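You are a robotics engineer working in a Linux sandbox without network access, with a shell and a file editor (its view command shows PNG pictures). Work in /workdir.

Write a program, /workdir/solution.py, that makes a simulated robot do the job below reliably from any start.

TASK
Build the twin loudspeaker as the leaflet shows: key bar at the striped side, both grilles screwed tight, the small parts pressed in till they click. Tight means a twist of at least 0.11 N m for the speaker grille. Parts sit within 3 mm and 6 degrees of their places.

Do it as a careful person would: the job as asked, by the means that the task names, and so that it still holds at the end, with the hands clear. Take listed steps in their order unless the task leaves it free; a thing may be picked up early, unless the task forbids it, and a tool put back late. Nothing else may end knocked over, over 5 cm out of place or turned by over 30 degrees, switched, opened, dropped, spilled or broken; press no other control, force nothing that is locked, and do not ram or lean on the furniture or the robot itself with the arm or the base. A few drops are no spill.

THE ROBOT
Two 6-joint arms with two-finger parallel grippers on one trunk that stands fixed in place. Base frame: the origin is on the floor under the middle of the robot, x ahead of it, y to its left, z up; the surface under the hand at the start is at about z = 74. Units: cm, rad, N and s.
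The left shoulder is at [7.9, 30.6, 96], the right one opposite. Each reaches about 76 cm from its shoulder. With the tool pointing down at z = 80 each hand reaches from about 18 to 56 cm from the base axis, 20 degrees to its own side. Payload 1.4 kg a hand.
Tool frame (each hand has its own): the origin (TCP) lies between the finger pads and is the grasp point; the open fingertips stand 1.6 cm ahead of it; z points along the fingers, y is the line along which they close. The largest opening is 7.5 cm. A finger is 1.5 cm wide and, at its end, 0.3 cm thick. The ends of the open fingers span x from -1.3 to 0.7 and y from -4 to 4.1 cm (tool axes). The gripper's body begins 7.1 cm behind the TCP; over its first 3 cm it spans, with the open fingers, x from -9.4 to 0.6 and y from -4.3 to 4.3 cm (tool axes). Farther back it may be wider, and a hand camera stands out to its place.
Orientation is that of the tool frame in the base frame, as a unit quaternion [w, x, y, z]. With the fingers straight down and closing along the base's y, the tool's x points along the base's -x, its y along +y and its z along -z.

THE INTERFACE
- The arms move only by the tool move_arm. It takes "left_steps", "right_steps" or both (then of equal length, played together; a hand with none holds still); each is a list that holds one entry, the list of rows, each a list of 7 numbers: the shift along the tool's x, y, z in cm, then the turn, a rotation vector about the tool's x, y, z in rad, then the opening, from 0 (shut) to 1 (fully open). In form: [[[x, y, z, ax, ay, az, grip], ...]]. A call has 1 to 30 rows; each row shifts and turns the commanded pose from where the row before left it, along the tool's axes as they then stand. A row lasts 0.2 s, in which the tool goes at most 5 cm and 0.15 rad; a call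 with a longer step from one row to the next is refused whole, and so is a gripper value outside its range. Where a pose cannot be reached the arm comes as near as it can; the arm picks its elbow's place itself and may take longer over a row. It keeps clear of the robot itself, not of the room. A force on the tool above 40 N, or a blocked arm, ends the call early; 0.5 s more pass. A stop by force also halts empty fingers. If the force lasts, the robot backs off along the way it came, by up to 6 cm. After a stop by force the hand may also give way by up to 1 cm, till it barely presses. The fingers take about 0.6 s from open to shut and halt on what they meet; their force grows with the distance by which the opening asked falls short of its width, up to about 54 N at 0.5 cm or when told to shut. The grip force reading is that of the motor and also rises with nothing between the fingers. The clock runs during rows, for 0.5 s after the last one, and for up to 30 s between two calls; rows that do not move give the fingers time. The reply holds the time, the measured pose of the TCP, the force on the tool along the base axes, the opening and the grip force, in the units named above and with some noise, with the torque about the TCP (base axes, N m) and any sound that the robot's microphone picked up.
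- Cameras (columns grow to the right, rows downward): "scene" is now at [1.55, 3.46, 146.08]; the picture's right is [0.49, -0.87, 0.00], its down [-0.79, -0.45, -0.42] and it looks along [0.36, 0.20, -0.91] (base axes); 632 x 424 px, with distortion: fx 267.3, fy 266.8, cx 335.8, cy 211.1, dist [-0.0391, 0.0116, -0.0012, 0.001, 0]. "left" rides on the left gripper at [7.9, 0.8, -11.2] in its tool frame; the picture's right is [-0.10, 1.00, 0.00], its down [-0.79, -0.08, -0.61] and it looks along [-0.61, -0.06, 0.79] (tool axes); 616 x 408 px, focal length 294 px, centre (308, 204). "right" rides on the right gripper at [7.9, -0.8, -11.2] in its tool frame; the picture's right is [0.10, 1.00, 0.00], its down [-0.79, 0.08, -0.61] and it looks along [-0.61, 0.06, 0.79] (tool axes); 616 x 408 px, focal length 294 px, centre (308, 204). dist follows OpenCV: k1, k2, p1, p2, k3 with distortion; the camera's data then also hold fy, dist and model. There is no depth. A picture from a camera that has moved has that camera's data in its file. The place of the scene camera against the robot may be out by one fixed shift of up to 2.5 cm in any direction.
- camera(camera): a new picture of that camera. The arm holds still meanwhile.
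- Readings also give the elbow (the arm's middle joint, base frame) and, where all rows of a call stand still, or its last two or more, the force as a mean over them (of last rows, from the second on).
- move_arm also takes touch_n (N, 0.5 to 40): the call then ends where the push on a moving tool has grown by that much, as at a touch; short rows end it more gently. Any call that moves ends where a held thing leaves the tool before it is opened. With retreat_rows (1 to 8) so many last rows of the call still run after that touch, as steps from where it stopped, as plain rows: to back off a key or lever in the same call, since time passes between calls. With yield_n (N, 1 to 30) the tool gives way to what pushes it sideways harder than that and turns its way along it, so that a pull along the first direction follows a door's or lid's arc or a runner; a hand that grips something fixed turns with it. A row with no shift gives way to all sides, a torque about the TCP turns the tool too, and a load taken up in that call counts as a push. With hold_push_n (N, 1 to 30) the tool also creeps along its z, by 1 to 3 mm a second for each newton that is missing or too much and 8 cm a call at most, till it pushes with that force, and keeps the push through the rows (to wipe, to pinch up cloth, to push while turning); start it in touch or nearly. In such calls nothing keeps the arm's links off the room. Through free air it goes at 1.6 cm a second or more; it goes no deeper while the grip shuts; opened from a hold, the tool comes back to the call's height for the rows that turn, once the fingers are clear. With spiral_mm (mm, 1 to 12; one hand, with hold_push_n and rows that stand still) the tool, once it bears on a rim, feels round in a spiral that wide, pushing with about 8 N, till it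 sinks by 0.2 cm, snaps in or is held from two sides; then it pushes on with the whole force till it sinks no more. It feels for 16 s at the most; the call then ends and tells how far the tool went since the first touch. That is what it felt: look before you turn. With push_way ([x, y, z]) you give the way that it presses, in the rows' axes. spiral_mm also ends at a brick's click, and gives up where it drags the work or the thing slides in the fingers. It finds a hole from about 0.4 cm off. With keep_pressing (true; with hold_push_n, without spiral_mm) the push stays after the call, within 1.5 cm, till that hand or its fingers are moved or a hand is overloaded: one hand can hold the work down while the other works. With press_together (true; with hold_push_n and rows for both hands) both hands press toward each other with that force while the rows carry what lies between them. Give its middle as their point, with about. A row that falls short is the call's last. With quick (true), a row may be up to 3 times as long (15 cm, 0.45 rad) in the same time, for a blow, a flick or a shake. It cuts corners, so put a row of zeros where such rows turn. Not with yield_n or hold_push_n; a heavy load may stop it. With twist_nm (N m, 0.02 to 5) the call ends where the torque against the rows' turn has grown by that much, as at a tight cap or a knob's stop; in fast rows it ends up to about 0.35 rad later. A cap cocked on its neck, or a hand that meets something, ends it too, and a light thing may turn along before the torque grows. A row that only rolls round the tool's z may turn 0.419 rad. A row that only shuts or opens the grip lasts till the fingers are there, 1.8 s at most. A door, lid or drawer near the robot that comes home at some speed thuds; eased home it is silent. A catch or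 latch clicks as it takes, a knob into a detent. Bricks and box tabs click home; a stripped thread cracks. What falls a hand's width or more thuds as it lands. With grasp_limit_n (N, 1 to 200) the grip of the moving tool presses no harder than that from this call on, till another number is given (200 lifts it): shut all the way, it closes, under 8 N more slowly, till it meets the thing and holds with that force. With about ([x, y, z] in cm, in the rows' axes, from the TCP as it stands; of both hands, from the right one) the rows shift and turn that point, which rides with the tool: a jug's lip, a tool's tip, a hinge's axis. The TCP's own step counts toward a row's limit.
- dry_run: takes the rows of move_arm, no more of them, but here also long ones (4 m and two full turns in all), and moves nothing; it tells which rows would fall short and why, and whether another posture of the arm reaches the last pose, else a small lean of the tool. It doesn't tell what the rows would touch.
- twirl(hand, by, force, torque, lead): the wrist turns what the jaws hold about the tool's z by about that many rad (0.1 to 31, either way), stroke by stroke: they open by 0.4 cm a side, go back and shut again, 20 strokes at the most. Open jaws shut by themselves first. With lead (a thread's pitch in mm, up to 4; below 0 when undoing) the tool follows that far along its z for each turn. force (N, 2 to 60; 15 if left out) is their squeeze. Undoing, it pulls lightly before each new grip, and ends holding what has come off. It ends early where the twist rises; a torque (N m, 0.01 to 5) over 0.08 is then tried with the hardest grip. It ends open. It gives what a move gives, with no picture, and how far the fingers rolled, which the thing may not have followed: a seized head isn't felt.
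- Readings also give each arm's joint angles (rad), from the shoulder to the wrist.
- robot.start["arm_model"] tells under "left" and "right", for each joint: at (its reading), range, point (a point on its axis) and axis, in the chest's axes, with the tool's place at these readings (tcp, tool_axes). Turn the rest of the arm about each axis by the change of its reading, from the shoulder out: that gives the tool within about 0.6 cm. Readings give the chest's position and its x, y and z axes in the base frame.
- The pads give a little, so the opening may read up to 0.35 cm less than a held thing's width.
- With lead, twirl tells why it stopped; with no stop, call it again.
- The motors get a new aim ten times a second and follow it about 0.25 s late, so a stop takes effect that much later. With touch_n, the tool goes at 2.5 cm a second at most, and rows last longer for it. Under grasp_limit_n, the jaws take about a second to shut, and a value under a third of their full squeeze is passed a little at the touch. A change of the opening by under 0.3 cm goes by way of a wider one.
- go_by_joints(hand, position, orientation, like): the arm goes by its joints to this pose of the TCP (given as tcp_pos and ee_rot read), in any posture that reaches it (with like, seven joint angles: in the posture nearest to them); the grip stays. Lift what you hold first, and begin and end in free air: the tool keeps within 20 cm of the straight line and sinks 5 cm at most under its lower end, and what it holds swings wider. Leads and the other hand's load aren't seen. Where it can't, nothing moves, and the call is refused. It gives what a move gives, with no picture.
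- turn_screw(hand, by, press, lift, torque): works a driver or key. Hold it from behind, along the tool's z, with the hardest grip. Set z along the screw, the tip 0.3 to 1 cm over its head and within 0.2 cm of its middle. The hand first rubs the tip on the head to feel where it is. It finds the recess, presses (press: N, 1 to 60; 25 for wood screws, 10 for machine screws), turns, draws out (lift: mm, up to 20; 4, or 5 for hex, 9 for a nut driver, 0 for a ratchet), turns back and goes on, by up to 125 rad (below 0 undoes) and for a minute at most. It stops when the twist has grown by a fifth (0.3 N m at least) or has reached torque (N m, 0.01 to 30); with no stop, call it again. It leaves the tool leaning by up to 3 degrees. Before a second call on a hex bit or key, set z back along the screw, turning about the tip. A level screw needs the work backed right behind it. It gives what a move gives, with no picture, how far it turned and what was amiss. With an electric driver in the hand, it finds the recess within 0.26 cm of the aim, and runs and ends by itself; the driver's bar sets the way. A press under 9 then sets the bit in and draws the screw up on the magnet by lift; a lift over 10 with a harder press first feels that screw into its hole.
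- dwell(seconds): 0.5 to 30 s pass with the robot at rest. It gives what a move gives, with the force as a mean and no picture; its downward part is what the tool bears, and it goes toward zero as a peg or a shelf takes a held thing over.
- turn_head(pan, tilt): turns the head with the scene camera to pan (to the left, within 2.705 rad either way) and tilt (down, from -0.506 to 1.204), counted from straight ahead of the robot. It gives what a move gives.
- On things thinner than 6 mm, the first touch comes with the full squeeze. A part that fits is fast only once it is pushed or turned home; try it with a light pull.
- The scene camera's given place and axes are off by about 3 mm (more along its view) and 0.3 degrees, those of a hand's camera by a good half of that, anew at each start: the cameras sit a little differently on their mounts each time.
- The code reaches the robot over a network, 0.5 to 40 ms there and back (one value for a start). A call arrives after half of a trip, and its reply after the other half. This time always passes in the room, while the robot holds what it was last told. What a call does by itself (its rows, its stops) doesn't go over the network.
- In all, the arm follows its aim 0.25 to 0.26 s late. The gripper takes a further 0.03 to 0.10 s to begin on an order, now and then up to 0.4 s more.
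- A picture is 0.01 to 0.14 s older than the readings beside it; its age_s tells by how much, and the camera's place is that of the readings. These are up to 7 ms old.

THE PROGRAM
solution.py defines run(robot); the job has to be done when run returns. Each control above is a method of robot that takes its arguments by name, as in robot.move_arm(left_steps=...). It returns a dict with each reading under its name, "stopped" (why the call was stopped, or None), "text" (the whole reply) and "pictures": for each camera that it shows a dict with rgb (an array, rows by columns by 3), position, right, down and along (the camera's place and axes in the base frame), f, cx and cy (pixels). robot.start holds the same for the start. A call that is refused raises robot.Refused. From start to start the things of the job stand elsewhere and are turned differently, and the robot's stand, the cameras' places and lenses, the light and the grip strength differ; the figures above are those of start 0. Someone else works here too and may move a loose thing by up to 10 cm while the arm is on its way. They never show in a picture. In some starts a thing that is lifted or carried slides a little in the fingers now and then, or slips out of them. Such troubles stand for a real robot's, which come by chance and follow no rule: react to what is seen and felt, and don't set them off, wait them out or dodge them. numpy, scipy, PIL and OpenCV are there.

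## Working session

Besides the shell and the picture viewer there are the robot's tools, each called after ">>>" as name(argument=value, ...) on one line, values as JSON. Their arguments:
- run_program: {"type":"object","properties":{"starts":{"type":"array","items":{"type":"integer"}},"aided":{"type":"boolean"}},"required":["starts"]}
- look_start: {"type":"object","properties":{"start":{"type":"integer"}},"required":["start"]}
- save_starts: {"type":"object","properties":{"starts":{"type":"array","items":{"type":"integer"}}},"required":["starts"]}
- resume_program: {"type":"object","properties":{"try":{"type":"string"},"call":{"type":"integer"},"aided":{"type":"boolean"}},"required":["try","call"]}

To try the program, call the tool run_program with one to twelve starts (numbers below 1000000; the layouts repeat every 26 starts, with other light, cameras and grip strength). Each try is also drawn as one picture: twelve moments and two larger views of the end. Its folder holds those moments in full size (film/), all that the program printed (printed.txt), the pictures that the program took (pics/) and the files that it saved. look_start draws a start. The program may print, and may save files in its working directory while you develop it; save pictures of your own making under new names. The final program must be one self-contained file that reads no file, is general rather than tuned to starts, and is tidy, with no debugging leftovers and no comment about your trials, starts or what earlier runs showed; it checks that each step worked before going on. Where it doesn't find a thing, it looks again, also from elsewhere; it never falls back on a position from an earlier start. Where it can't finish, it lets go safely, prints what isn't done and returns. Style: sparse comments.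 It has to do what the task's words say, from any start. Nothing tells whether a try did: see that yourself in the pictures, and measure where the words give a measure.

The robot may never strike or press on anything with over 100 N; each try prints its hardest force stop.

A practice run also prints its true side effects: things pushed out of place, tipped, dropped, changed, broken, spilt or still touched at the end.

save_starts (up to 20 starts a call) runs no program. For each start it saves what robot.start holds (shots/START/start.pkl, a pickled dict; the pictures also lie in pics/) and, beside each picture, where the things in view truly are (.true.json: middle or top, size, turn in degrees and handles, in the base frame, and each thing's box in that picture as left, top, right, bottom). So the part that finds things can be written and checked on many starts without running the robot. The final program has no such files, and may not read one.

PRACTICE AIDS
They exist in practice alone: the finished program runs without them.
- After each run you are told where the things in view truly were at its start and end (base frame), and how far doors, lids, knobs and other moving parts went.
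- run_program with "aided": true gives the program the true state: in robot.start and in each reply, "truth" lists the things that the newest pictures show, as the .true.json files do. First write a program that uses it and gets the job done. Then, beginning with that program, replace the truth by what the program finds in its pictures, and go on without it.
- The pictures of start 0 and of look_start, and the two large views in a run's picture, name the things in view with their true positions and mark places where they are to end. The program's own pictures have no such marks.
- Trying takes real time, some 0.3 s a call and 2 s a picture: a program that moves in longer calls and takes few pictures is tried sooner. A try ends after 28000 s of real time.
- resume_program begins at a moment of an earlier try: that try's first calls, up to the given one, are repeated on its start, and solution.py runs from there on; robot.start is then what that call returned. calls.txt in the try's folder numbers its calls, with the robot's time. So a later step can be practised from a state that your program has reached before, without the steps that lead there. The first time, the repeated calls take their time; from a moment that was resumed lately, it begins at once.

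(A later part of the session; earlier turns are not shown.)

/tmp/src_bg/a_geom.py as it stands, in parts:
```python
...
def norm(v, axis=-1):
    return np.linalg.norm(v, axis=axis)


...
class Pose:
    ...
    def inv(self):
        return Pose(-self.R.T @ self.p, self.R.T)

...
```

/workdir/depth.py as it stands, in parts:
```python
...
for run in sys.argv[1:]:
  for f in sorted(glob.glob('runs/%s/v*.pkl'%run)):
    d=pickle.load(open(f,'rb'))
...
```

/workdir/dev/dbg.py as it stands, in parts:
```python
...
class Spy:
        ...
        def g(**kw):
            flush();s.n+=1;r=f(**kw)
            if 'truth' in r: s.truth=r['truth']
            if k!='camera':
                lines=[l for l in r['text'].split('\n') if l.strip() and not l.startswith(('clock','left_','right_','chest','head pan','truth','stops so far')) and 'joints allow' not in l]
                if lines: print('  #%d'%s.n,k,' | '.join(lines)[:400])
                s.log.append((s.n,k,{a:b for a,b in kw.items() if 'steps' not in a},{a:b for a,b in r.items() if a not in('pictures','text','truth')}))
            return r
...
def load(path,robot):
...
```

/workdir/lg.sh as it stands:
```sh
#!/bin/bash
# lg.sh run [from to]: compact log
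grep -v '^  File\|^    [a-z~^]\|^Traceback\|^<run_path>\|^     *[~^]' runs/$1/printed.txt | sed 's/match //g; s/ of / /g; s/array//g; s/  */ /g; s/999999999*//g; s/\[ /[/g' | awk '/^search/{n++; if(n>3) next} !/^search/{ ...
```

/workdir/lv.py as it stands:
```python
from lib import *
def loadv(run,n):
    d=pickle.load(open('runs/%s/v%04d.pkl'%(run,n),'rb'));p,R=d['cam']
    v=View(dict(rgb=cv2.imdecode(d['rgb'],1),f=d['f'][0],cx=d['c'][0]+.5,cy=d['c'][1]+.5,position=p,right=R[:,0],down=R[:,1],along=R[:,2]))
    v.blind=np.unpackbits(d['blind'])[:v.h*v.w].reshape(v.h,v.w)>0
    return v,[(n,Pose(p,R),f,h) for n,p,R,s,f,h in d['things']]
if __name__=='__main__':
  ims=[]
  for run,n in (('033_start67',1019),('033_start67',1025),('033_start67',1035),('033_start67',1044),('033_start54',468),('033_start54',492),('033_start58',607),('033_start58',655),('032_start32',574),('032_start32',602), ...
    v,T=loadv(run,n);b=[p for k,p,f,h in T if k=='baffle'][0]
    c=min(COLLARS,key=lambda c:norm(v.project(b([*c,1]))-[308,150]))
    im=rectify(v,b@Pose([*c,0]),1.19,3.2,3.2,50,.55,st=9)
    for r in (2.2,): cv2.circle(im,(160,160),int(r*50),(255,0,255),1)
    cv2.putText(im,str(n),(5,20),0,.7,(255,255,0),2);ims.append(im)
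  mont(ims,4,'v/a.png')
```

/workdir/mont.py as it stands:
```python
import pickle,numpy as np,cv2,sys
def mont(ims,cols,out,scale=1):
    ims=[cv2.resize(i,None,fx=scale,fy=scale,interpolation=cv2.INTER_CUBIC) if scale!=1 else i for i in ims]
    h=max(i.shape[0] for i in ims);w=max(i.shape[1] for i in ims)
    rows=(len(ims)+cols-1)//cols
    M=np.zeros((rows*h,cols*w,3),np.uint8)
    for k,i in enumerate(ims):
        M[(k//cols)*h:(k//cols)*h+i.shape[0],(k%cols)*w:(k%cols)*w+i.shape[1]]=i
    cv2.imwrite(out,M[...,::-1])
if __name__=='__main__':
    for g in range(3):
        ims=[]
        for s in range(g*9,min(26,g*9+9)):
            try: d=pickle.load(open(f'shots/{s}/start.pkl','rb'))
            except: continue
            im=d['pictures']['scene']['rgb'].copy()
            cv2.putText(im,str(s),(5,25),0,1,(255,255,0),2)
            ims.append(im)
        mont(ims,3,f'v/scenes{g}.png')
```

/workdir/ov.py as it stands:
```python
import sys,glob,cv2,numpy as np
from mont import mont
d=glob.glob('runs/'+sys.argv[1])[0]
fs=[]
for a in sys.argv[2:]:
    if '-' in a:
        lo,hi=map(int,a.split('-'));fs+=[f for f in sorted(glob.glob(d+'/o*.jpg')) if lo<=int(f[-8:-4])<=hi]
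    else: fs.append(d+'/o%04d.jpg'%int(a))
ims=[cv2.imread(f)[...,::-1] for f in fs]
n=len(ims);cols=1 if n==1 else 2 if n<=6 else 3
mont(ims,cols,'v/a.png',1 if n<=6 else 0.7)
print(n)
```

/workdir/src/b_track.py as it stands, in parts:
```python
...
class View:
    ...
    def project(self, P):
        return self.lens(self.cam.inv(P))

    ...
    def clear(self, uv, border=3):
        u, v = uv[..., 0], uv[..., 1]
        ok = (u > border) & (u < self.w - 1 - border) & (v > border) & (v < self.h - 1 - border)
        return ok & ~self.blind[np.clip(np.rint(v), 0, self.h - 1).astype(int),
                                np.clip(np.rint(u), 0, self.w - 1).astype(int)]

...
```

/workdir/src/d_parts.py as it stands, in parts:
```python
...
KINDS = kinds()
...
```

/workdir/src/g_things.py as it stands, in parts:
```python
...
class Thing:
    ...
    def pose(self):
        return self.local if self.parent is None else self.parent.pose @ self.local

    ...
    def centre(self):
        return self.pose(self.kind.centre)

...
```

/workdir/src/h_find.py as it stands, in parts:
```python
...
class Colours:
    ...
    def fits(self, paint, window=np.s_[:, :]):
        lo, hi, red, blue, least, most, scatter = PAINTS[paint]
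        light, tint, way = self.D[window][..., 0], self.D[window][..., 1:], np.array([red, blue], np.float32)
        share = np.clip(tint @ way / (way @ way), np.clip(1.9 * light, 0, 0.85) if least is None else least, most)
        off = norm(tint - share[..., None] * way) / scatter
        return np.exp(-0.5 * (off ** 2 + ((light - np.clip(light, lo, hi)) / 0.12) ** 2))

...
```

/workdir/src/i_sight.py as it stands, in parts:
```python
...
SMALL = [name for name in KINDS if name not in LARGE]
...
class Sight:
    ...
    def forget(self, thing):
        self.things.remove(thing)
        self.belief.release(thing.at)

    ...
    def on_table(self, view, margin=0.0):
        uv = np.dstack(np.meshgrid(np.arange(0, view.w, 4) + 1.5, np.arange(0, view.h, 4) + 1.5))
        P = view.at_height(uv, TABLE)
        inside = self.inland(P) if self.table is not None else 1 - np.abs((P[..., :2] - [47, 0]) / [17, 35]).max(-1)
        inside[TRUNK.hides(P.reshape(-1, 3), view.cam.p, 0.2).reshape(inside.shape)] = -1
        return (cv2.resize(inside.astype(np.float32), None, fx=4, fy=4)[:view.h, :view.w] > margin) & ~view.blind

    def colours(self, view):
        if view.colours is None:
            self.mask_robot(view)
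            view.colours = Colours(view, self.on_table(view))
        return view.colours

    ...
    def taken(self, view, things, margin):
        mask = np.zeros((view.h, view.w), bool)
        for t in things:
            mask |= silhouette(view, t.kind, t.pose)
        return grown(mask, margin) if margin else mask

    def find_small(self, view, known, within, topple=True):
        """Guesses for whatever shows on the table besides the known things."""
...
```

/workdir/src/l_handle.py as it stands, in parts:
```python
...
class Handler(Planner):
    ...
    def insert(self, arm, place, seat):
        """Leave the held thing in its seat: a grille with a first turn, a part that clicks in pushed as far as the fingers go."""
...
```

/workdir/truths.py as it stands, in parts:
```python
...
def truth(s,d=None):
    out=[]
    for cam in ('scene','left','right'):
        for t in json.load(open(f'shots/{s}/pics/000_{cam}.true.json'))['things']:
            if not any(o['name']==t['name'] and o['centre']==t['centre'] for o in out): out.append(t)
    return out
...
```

```bash
cd /workdir; ls runs/033_start42 | grep -v '^[vo][0-9]' | head -40; cat truths.py | head -30; sed -n '/Looking for the rivet/,+14p' runs/033_start42/printed.txt | cut -c1-200; grep -n "rivet" runs/033_start42/printed.txt | head -20 | cut -c1-900; python ov.py 033_start42 478-500
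```

```text
aims.pkl
calls.txt
film
film.png
pics
printed.txt
solution.py
state_123.pkl
state_143.pkl
state_181.pkl
state_208.pkl
state_231.pkl
state_283.pkl
state_330.pkl
state_362.pkl
state_422.pkl
state_477.pkl
state_636.pkl
state_710.pkl
import json,numpy as np
def truth(s,d=None):
    out=[]
    for cam in ('scene','left','right'):
        for t in json.load(open(f'shots/{s}/pics/000_{cam}.true.json'))['things']:
            if not any(o['name']==t['name'] and o['centre']==t['centre'] for o in out): out.append(t)
    return out
if __name__=='__main__':
  for s in range(26):
    T=truth(s)
    far=sorted([(round(min(np.hypot(t['centre'][0]-6,t['centre'][1]-y) for y in (30,-30))),t['name'].split()[-1]) for t in T])[::-1][:3]
    c=[t for t in T if t['name']=='speaker case']
    print(s,len(T),c and (c[0]['centre'][:2],c[0]['yaw']),[(t['name'],t['tilt'],t['centre'][2]) for t in T if t.get('tilt',0)>2 ],far)
  print(set(t['name'] for s in range(26) for t in truth(s)))
Looking for the rivet again.
Traceback (most recent call last):
  File "solution.py", line 2163, in grasp
    self.recognise(view, thing)
    ~~~~~~~~~~~~~~^^^^^^^^^^^^^
  File "solution.py", line 2144, in recognise
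    raise Lost(thing)
<run_path>.Lost: rivet at 68.1, 11.7
 483
search ['rivet'] [66.  12.  74.8] 5.21
search ['rivet'] [39.  30.  74.8] 4.26
search ['rivet'] [51.   3.  74.8] 3.45
search ['rivet'] [30.  36.  74.8] 3.07
search ['rivet'] [48.  33.  74.8] 2.65
search ['rivet'] [81.  36.  74.8] 2.65
2:search ['rivet'] [ 72.  -27.   74.8] 5.32
3:search ['rivet'] [33.  15.  74.8] 4.63
4:search ['rivet'] [72.  60.  74.8] 4.30
5:search ['rivet'] [ 69.  -54.   74.8] 4.30
6:search ['rivet'] [60.  -6.  74.8] 3.58
7:search ['rivet'] [54.  18.  74.8] 3.56
8:search ['rivet'] [60.   6.  74.8] 3.21
9:search ['rivet'] [81.  42.  74.8] 3.20
10:search ['rivet'] [57.  63.  74.8] 3.05
11:search ['rivet'] [30.  27.  74.8] 3.05
12:search ['rivet'] [ 39.  -48.   74.8] 3.05
13:search ['rivet'] [ 60.  -21.   74.8] 2.72
14:[leaflet at 84.9, 11.8, case at 52.8, 3.3, rack at 54.3, -20.3, baffle at 37.9, 30.7, pad at 52.0, 50.3, battery at 34.4, 46.1, amplifier at 63.6, 26.5, pad at 65.8, 39.0, knob at 66.9, 2.4, rivet at 68.1, 11.7, driver at 31.4, 0.6, tweeter at 39.8, -0.5, red at 34.1, -7.1, yellow at 39.9, -8.4, driver at 33.9, -17.3, tube at 42.2, -36.5, rivet at 43.5, -28.4, grille at 48.0, -47.9, radio at 51.5, -40.5, rivet at 57.9, -43.2, grille at 43.9, -21.9, white at 33.2, -37.2, rivet at 64.0, -0.8]
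105:shift rivet at 43.5, -28.4 right pitch 10 [28. -6. 74.] tilt 0
109:fit rivet at 28.1, -5.8 left pitch 10 cost 0.6 short 0.3
120:== state rivet after call 422 real 668 s, cpu 106
121:fit rivet at 57.9, -43.3 right pitch 18 cost 1.3 short 0.3
141:== state rivet after call 477 real 738 s, cpu 112
142:shift rivet at 68.1, 11.7 left pitch 40 [48. 26. 74.] tilt 0
143:Looking for the rivet again.
8
```

View /workdir/v/a.png

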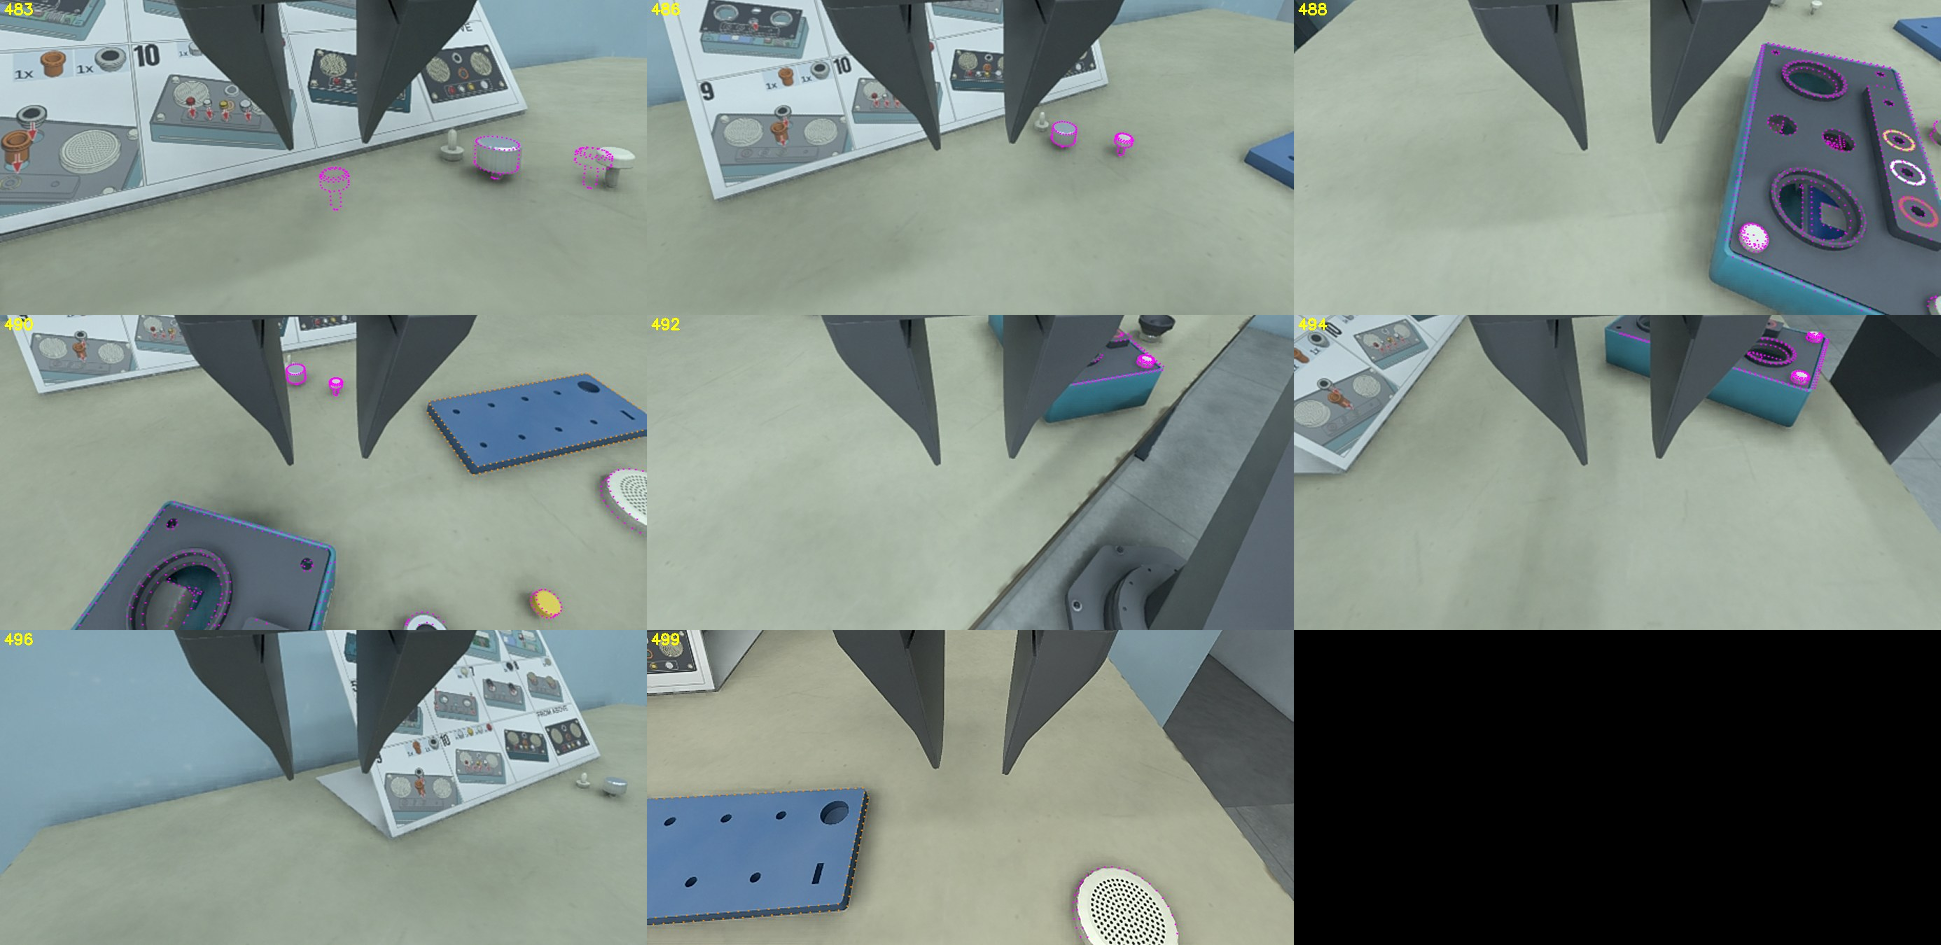

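```bash
cd /workdir; cat > q1.py <<'E'
from lv import *
import os
run='033_start42'
ims=[]
for f in sorted(glob.glob('runs/%s/v*.pkl'%run)):
    n=int(f[-8:-4]);v,T=loadv(run,n)
    P=np.array([69,6,75.])
    uv=v.project(P)
    if v.cam.inv(P)[2]>3 and v.clear(uv,10) and norm(P-v.cam.p)<48 and v.w==616:
        r=int(9*294/norm(P-v.cam.p))
        im=cv2.imread('runs/%s/o%04d.jpg'%(run,n))[::-1,::-1,::-1]
        im=np.pad(im,((300,300),(300,300),(0,0)));u,w=(uv*1.5+300).astype(int);r=int(r*1.5)
        c=cv2.resize(im[max(w-r*2//3,0):w+r*2//3,max(u-r,0):u+r][::-1,::-1],(390,260),interpolation=cv2.INTER_CUBIC)
        cv2.putText(c,'%d %.0f'%(n,norm(P-v.cam.p)),(5,20),0,.7,(255,255,0),2);ims.append(c)
print(len(ims));mont(ims[:20],5,'v/a.png')
E
python q1.py; python - <<'E'
import sys;sys.path.insert(0,'/workdir')
import os;os.chdir('/workdir')
from truths import truth
for t in truth(16):
    if 'rivet' in t['name'] or 'knob' in t['name']: print(t)
E
```

```text
34
{'name': 'push rivet', 'centre': [67.6, 12.0, 75.0], 'size': [1.4, 1.4, 2.0], 'yaw': 130.0, 'tilt': 0, 'foot_top_z': [74.0, 75.9], 'box': [308, 134, 314, 141]}
{'name': 'push rivet', 'centre': [43.2, -28.1, 75.0], 'size': [1.4, 1.4, 2.0], 'yaw': 14.0, 'tilt': 0, 'foot_top_z': [74.0, 75.9], 'box': [468, 221, 475, 228]}
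{'name': 'push rivet', 'centre': [63.3, -1.3, 75.0], 'size': [1.4, 1.4, 2.0], 'yaw': -106.0, 'tilt': 0, 'foot_top_z': [74.0, 75.9], 'box': [357, 149, 362, 156]}
{'name': 'push rivet', 'centre': [57.7, -43.0, 75.0], 'size': [1.4, 1.4, 2.0], 'yaw': -160.0, 'tilt': 0, 'foot_top_z': [74.0, 75.9]}
```

View /workdir/v/a.png

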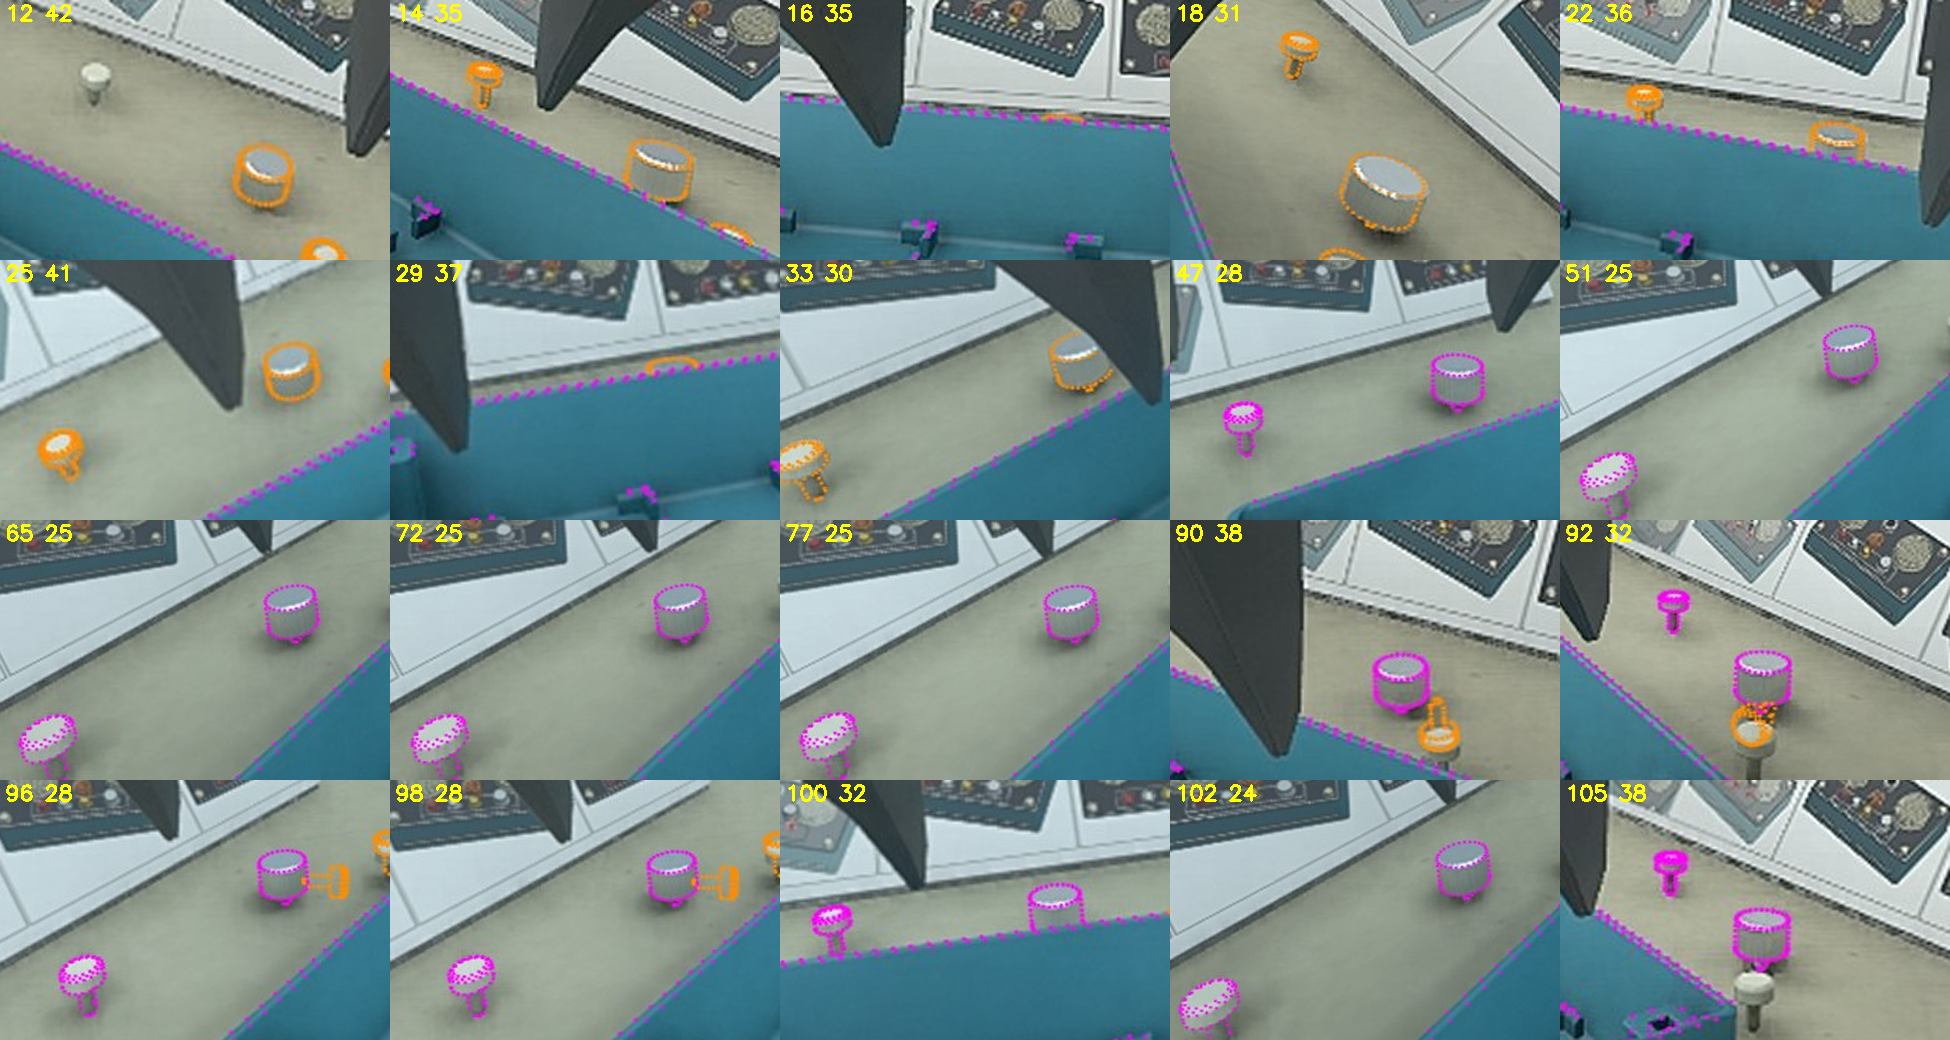

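```bash
cd /workdir; sed -i 's/mont(ims\[:20\]/mont(ims[20:]/; s/<48/<60/; s/ims\[20:\]/ims[-20:]/' q1.py; sed -i 's/for f in sorted(glob.glob(.runs\/%s\/v\*.pkl.%run)):/for f in sorted(glob.glob("runs\/%s\/v*.pkl"%run)):\n    if not 106<int(f[-8:-4])<490: continue/' q1.py; python q1.py
```

```text
6
```

View /workdir/v/a.png

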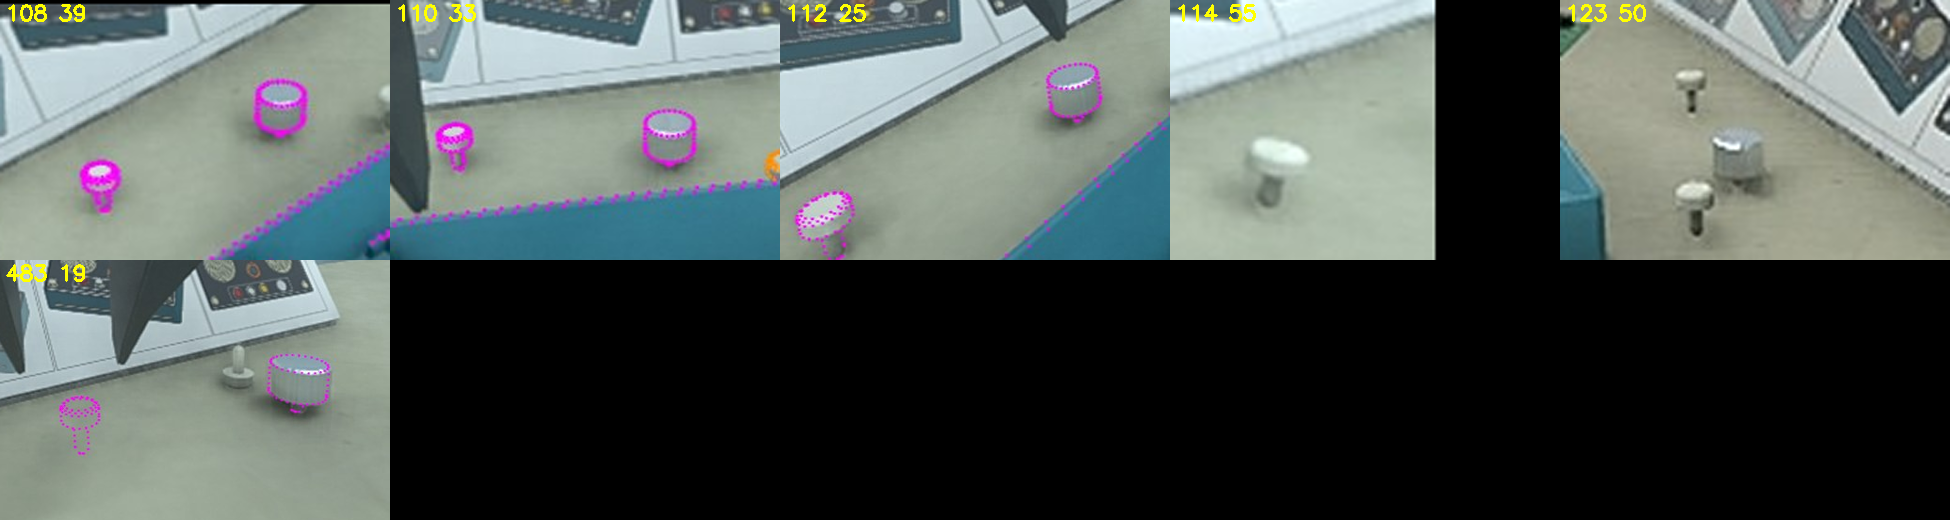

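```bash
cd /workdir; ls runs/033_start42/film; W=170 ./lg.sh 033_start42 | grep -v '^ hosts' | sed -n '1,40p' | cut -c1-160; sed -n '123,146p' runs/033_start42/calls.txt | cut -c1-140; python - <<'E'
import cv2,glob,numpy as np
import sys;sys.path.insert(0,'/workdir')
from mont import mont
fs=sorted(glob.glob('/workdir/runs/033_start42/film/*.png'))
ims=[cv2.imread(f)[...,::-1] for f in fs];print(ims[0].shape)
mont(ims[:6],3,'/workdir/v/a.png')
E
```

```text
00_0s.png
01_40s.png
02_104s.png
03_160s.png
04_257s.png
05_403s.png
06_620s.png
07_768s.png
08_895s.png
09_1053s.png
10_1091s.png
11_1222s.png
bearings True 0 37
search ['rivet'] [72. -27. 74.8] 5.32
search ['rivet'] [33. 15. 74.8] 4.63
search ['rivet'] [72. 60. 74.8] 4.30
   (+9 searches)
[leaflet at 84.9, 11.8, case at 52.8, 3.3, rack at 54.3, -20.3, baffle at 37.9, 30.7, pad at 52.0, 50.3, battery at 34.4, 46.1, amplifier at 63.6, 26.5, pad at 
{}
== state inspected after call 123 real 271 s, cpu 64
case to [38. 14. 74.] -29.12066298494746 [] cost 4.7
shift case at 52.8, 3.3 left pitch 10 [38. 14. 74.] tilt 0
 grip miss [-0.99 0.81 -0.75] width 0.31 0.25 50.4 132
 held 0.66 285 3 [0.83 5.65 4.68] [0.09 -0.12 -29.15] 136
 set down [-1.01 0.28 -0.25] [0.11 0.17 0.01]
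== state case after call 143 real 301 s, cpu 70
fit pad at 52.0, 50.3 left pitch 10 cost 0.3 short 0.0
 grip miss [1.5 0.51 0.03] width 4.94 5.0 24.5 154
 aligned [0.15 0.42 11.88] [-0.05 0.08 -0.06] 166
 lowered [2.08 -1.28 8.8 ] [-0.32 0.02 -0.16] to 1.5000000000000002 167
 urged 3.5 [1.8 -1.49 8.88] 168
 blocked [2.43 -2.41 9.16] [-0.37 0.05 -0.07] 170
 aligned [-0.76 -0.52 11.43] [0.17 0.52 0.25] 173
 lowered [0.94 0.28 2.52] [0.5 0.38 0.24] to 1.5000000000000002 174
 down [0.91 0.23 2.16] [0.5 0.4 0.23] 175
 bore 3 [0.71 0.25 2.14] [1.3 -0.1 3.9] 176
== state pad after call 181 real 343 s, cpu 73
fit pad at 65.9, 39.1 left pitch 33 cost 1.6 short 0.0
 grip miss [1.85 -0.62 -0.02] width 4.94 5.0 22.5 188
 aligned [0.19 0.75 12.01] [-0.09 -0.34 -0.16] 199
 lowered [-0.45 0.9 7.85] [0.05 0.08 -0.29] to 1.5000000000000002 200
 urged 3.5 [-0.06 0.19 4.12] 201
 down [0.7 -0.21 1.04] [-0.36 -0.22 -0.26] 202
 bore 3 [0.42 0.07 1.09] [1.4 -1.7 4.1] 203
== state pad after call 208 real 380 s, cpu 77
fit battery at 34.4, 46.1 left pitch 10 cost 0.1 short 0.0
 grip miss [1.35 -0.12 0.77] width 3.66 3.7 24.9 216
 aligned [0.31 -0.4 10.72] [-0.35 -0.37 -0.08] 223
 lowered [0.83 0.22 0.84] [0.07 -0.15 -0.03] to 0.5000000000000004 224
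 down [0.85 0.04 0.6 ] [0.07 -0.15 -0.03] 225
 bore 3 [1.02 -0.08 0.68] [-0.6 1. 4. ] 226
== state battery after call 231 real 406 s, cpu 79
123 305.4 s camera
124 315.5 s move_arm
125 321.9 s move_arm
126 322.6 s go_by_joints
127 322.7 s camera
128 323.9 s move_arm
129 324.6 s move_arm
130 325.4 s move_arm
131 325.4 s camera
132 327.6 s move_arm
133 329.3 s move_arm
134 332.3 s move_arm
135 333.1 s go_by_joints
136 333.1 s camera
137 335.0 s move_arm
138 336.3 s move_arm
139 337.9 s move_arm
140 339.4 s move_arm
141 341.2 s move_arm
142 342.3 s move_arm
143 342.4 s camera
144 346.8 s move_arm
145 347.6 s go_by_joints
146 347.6 s camera
(400, 640, 3)
```

View /workdir/v/a.png

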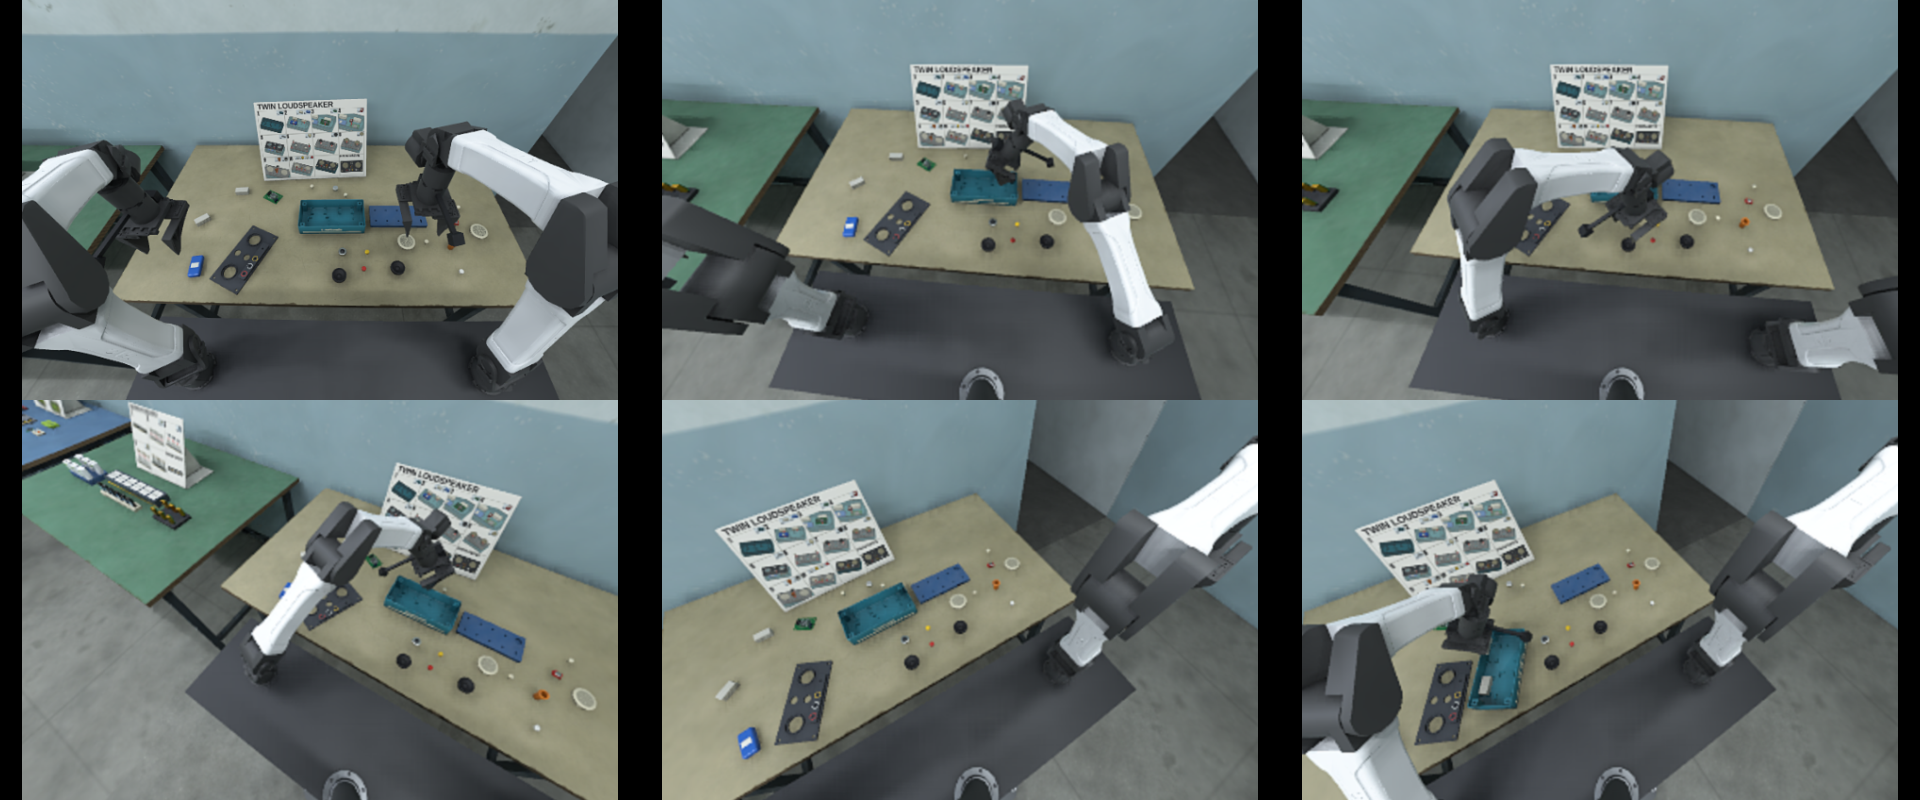

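```bash
cd /workdir; cat > off.py <<'E'
from lv import *
exec(open('dev/dbg.py').read())
class Dummy:
    n=0;Refused=Exception
def state(run,n): return load('/workdir/runs/%s/state_%d.pkl'%(run,n),Dummy())
class Still:
    def place_camera(s,v): pass
def wview(W,run,n):
    v,T=loadv(run,n);v.owner=W.arms[0] if pickle.load(open('runs/%s/v%04d.pkl'%(run,n),'rb'))['side']=='left' else W.arms[1]
    W.mask_robot=lambda view:None
    return v,T
E
cat > q2.py <<'E'
from off import *
run='033_start42';W=state(run,477)
r=[t for t in W.things if t.name=='rivet' and abs(t.centre[1]-11.7)<1][0];W.forget(r)
ims=[]
for n in [483,486,490]+[int(f[-8:-4]) for f in sorted(glob.glob('runs/%s/v0[567]*.pkl'%run))]:
    v,T=wview(W,run,n)
    P=np.array([69.5,5,74.8]);uv=v.project(P)
    if not(v.cam.inv(P)[2]>3 and v.clear(uv,10) and norm(P-v.cam.p)<42 and v.w==616): continue
    for t in W.things:
        if t.name=='knob': t.local=[p for k,p,f,h in T if k=='knob'][0]
    G=W.find_small(v,list(W.things),46)
    print(n,'%.0f'%norm(P-v.cam.p),[(g.name,g.pose.p.round(1),round(np.degrees(g.pose.tilt)),round(g.match,2),round(float(g.share),2),round(float(g.seen),2)) for g in G if norm(g.pose.p-P)<5])
    c=W.colours(v);hid=~W.on_table(v,1.5)|W.taken(v,W.things,2)
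    u,w=uv.astype(int);s=np.s_[max(w-30,0):w+30,max(u-40,0):u+40]
    im=np.vstack([v.rgb[s][::-1,::-1],np.dstack([c.fore*255,hid*120,c.fits('cream')*255]).astype(np.uint8)[s][::-1,::-1]])
    im=cv2.resize(im,None,fx=3.5,fy=3.5,interpolation=cv2.INTER_NEAREST);cv2.putText(im,str(n),(5,20),0,.7,(255,255,0),2);ims.append(im)
mont(ims[:14],7,'v/a.png')
print([np.degrees(np.arccos(R[2,2])).round() for R in KINDS['rivet'].rests],{k:[np.degrees(np.arccos(R[2,2])).round() for R in K.rests] for k,K in KINDS.items() if k in SMALL})
E
python q2.py
```

```text
483 20 []
486 31 []
510 32 [('rivet', array([71.2,  0.9, 74.3]), 81, np.float64(0.6), 0.22, 1.0)]
512 23 []
577 19 []
584 18 []
589 42 []
666 35 []
690 34 [('rivet', array([72. ,  1.8, 74.3]), 79, np.float64(0.58), 0.21, 1.0)]
692 24 [('rivet', array([71.1,  2.2, 76. ]), 177, np.float64(0.58), 0.27, 0.85)]
697 30 []
[np.float64(0.0), np.float64(74.0), np.float64(90.0), np.float64(180.0)] {'pad': [np.float64(0.0), np.float64(90.0), np.float64(180.0), np.float64(90.0), np.float64(180.0)], 'battery': [np.float64(0.0), np.float64(90.0), np.float64(180.0), np.float64(90.0), np.float64(180.0)], 'amplifier': [np.float64(0.0), np.float64(112.0), np.float64(180.0), np.float64(180.0)], 'radio': [np.float64(0.0), np.float64(40.0), np.float64(106.0), np.float64(180.0), np.float64(38.0), np.float64(100.0), np.float64(180.0)], 'rivet': [np.float64(0.0), np.float64(74.0), np.float64(90.0), np.float64(180.0)], 'driver': [np.float64(0.0), np.float64(68.0), np.float64(180.0)], 'grille': [np.float64(0.0), np.float64(90.0), np.float64(180.0)], 'tube': [np.float64(0.0), np.float64(82.0), np.float64(180.0)], 'tweeter': [np.float64(0.0), np.float64(72.0), np.float64(164.0)], 'knob': [np.float64(0.0), np.float64(46.0), np.float64(90.0), np.float64(180.0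)], 'yellow': [np.float64(0.0), np.float64(64.0), np.float64(90.0), np.float64(180.0)], 'white': [np.float64(0.0), np.float64(64.0), np.float64(90.0), np.float64(180.0)], 'red': [np.float64(0.0), np.float64(64.0), np.float64(90.0), np.float64(180.0)]}
```

View /workdir/v/a.png

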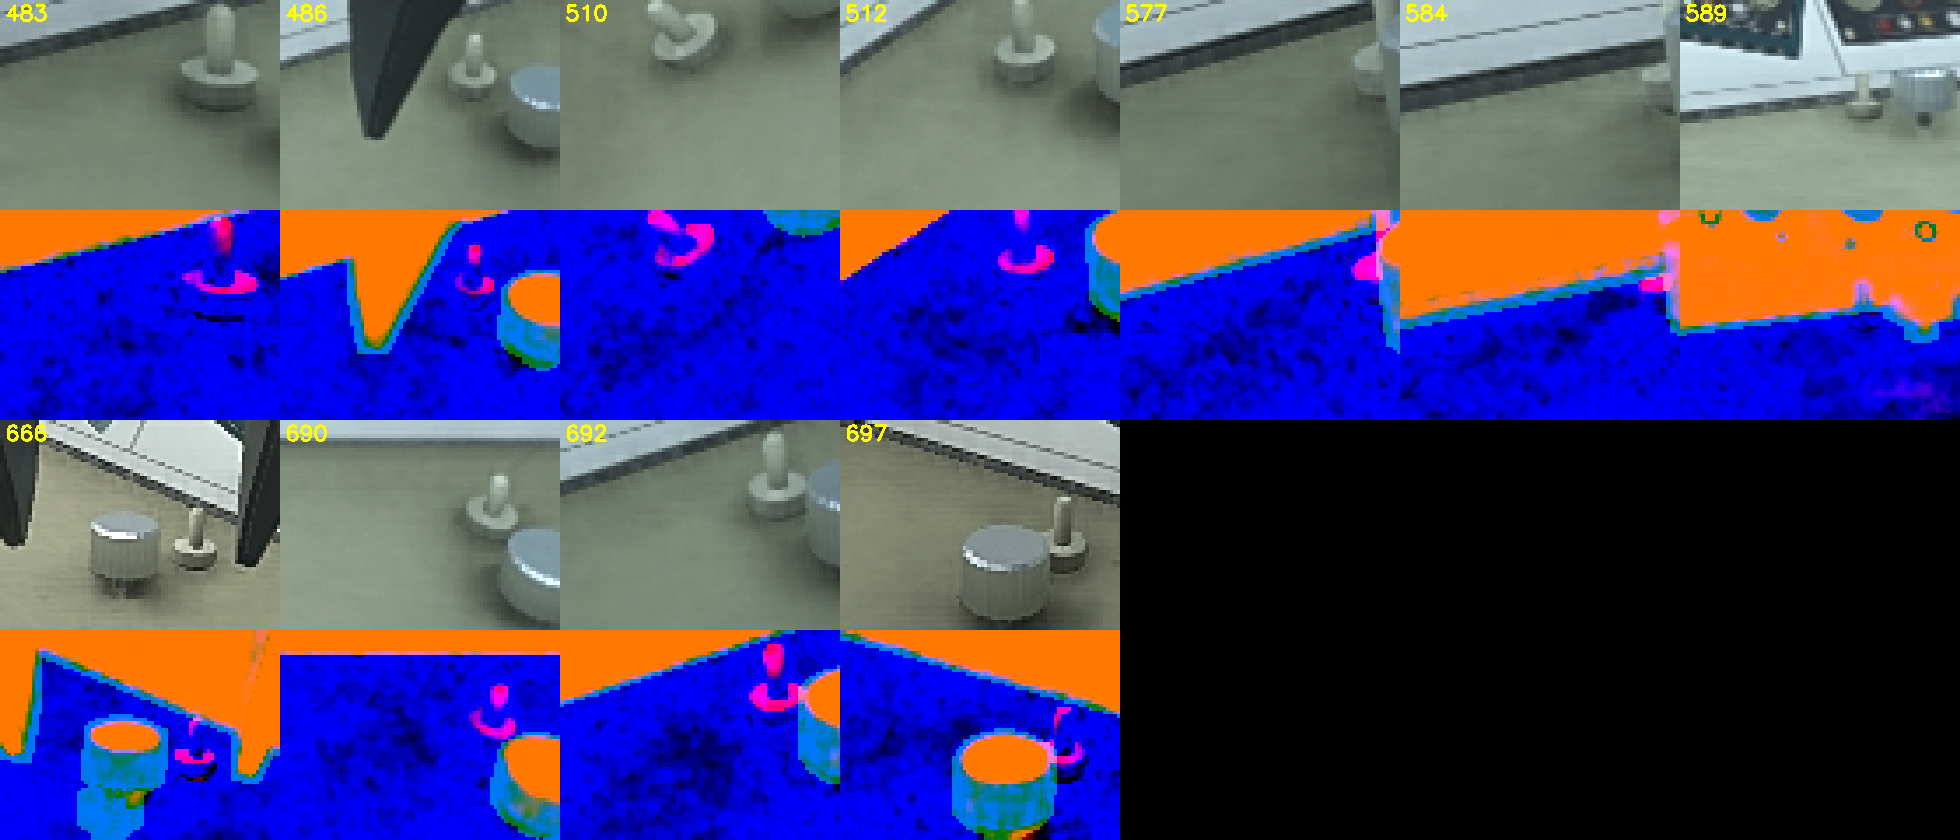

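```bash
cd /workdir; grep '== state' runs/033_start67/printed.txt; grep '== state' runs/033_start54/printed.txt | tail -6; for r in 033_start42 033_start54 033_start58 032_start32 032_start28 032_start41; do W=150 ./lg.sh $r 2>/dev/null | sed -n '/fit baffle/,/state baffle/p' | grep -v hosts| head -14; done
```

```text
== state inspected after call 61 real 140 s, cpu 34
== state case after call 126 real 250 s, cpu 49
== state pad after call 150 real 280 s, cpu 52
== state pad after call 203 real 354 s, cpu 59
== state battery after call 225 real 381 s, cpu 61
== state amplifier after call 298 real 473 s, cpu 71
== state radio after call 332 real 516 s, cpu 74
== state baffle after call 802 real 1383 s, cpu 279
== state rivet after call 844 real 1428 s, cpu 283
== state rivet after call 883 real 1476 s, cpu 287
== state rivet after call 942 real 1548 s, cpu 295
== state rivet after call 996 real 1627 s, cpu 299
== state failed after call 1413 real 2700 s, cpu 658
== state tweeter after call 856 real 1432 s, cpu 149
== state knob after call 908 real 1499 s, cpu 154
== state yellow after call 945 real 1548 s, cpu 157
== state white after call 1006 real 1620 s, cpu 161
== state red after call 1037 real 1654 s, cpu 163
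== state end after call 1038 real 1658 s, cpu 164
fit baffle at 37.9, 30.7 left pitch 10 cost 1.3 short 0.0
 grip miss [0.09 -0.36 0.71] width 2.35 2.4 49.6 339
 aligned [0.56 0.22 7.41] [0.29 -0.25 0.31] 351
 lowered [0.23 -0.02 4.58] [0.31 -0.02 0.28] to -1.5 352
 blocked [0.22 0.02 4.49] [0.17 -0.28 0.25] 353
 aligned [-0.77 0.44 8.13] [0.06 -0.26 0.25] 355
 lowered [0.27 -0.28 0.79] [0.06 -0.2 0.23] to -1.5 356
 bore 3 [-0.44 -0.1 0.28] [2.3 -0.8 1.8] 357
== state baffle after call 362 real 590 s, cpu 97
fit baffle at 34.4, 30.1 left pitch 10 cost 1.6 short 0.0
 grip miss [-0.74 -0.98 0.85] width 2.36 2.4 48.3 281
 aligned [-0.42 0.17 8.61] [0.31 0.19 0.07] 294
 lowered [0.53 -0.54 0.98] [0.39 0.31 0.07] to -1.5 295
 bore 3 [0.83 -0.46 0.68] [1.7 -1.8 2.4] 296
== state baffle after call 301 real 524 s, cpu 105
fit baffle at 33.6, 1.7 left pitch 10 cost 1.1 short 0.0
 grip miss [0.81 1.16 0.15] width 2.37 2.4 51.2 308
 aligned [0.54 0.13 8.39] [0.21 -0.2 -0.01] 326
 lowered [1.36 -0.92 0.86] [0. 0.11 -0.05] to -1.5 327
 bore 3 [1.28 -0.38 0.46] [0.4 -0.7 3.4] 328
== state baffle after call 333 real 528 s, cpu 93
fit baffle at 33.9, 1.8 left pitch 10 cost 1.1 short 0.0
 grip miss [-1.09 0.84 0.67] width 2.34 2.4 51.1 307
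 aligned [0.42 -0.22 8.24] [0.3 0.29 -0.09] 318
 lowered [0.77 -0.45 1.45] [0.31 0.61 -0.13] to -1.5 319
 bore 3 [0.86 -0.48 0.33] [-2.2 -0.7 2.3] 320
== state baffle after call 325 real 487 s, cpu 48
fit baffle at 33.3, 30.2 left pitch 10 cost 1.6 short 0.0
 grip miss [-0.22 -1.01 -0.14] width 2.33 2.4 50.3 731
 735
 held 0.78 663 0 [0.37 3.79 2.38] [-0.39 -0.31 89.95] 740
 set down [-2.67 0.41 -3.64] [0.16 0.26 0.18]
fit baffle at 45.9, 15.9 left pitch 10 cost 1.6 short 0.0
 grip miss [-0.34 -1.07 -0.82] width 2.35 2.4 48.3 762
 767
 held 0.78 660 0 [0.35 3.81 2.28] [0.54 0.36 89.86] 772
 set down [-1.23 0.56 -2.86] [0.16 0.76 0.02]
fit baffle at 46.1, 16.1 left pitch 10 cost 1.6 short 0.0
 grip miss [-1.26 -1.43 -0.69] width 2.34 2.4 49.4 792
 797
 held 0.78 657 0 [0.31 3.81 2.29] [0.43 0.38 89.88] 802
fit baffle at 36.0, 25.6 left pitch 10 cost 1.4 short 0.0
 grip miss [0.97 0.85 0.57] width 2.39 2.4 49.3 391
 aligned [0.38 0.32 8.41] [0.35 0.11 -0.04] 408
 lowered [0.08 -0.67 1.25] [0.34 0.52 -0.05] to -1.5 409
 bore 3 [0.52 -0.78 0.99] [-0.3 0.1 2. ] 410
== state baffle after call 415 real 657 s, cpu 102
```

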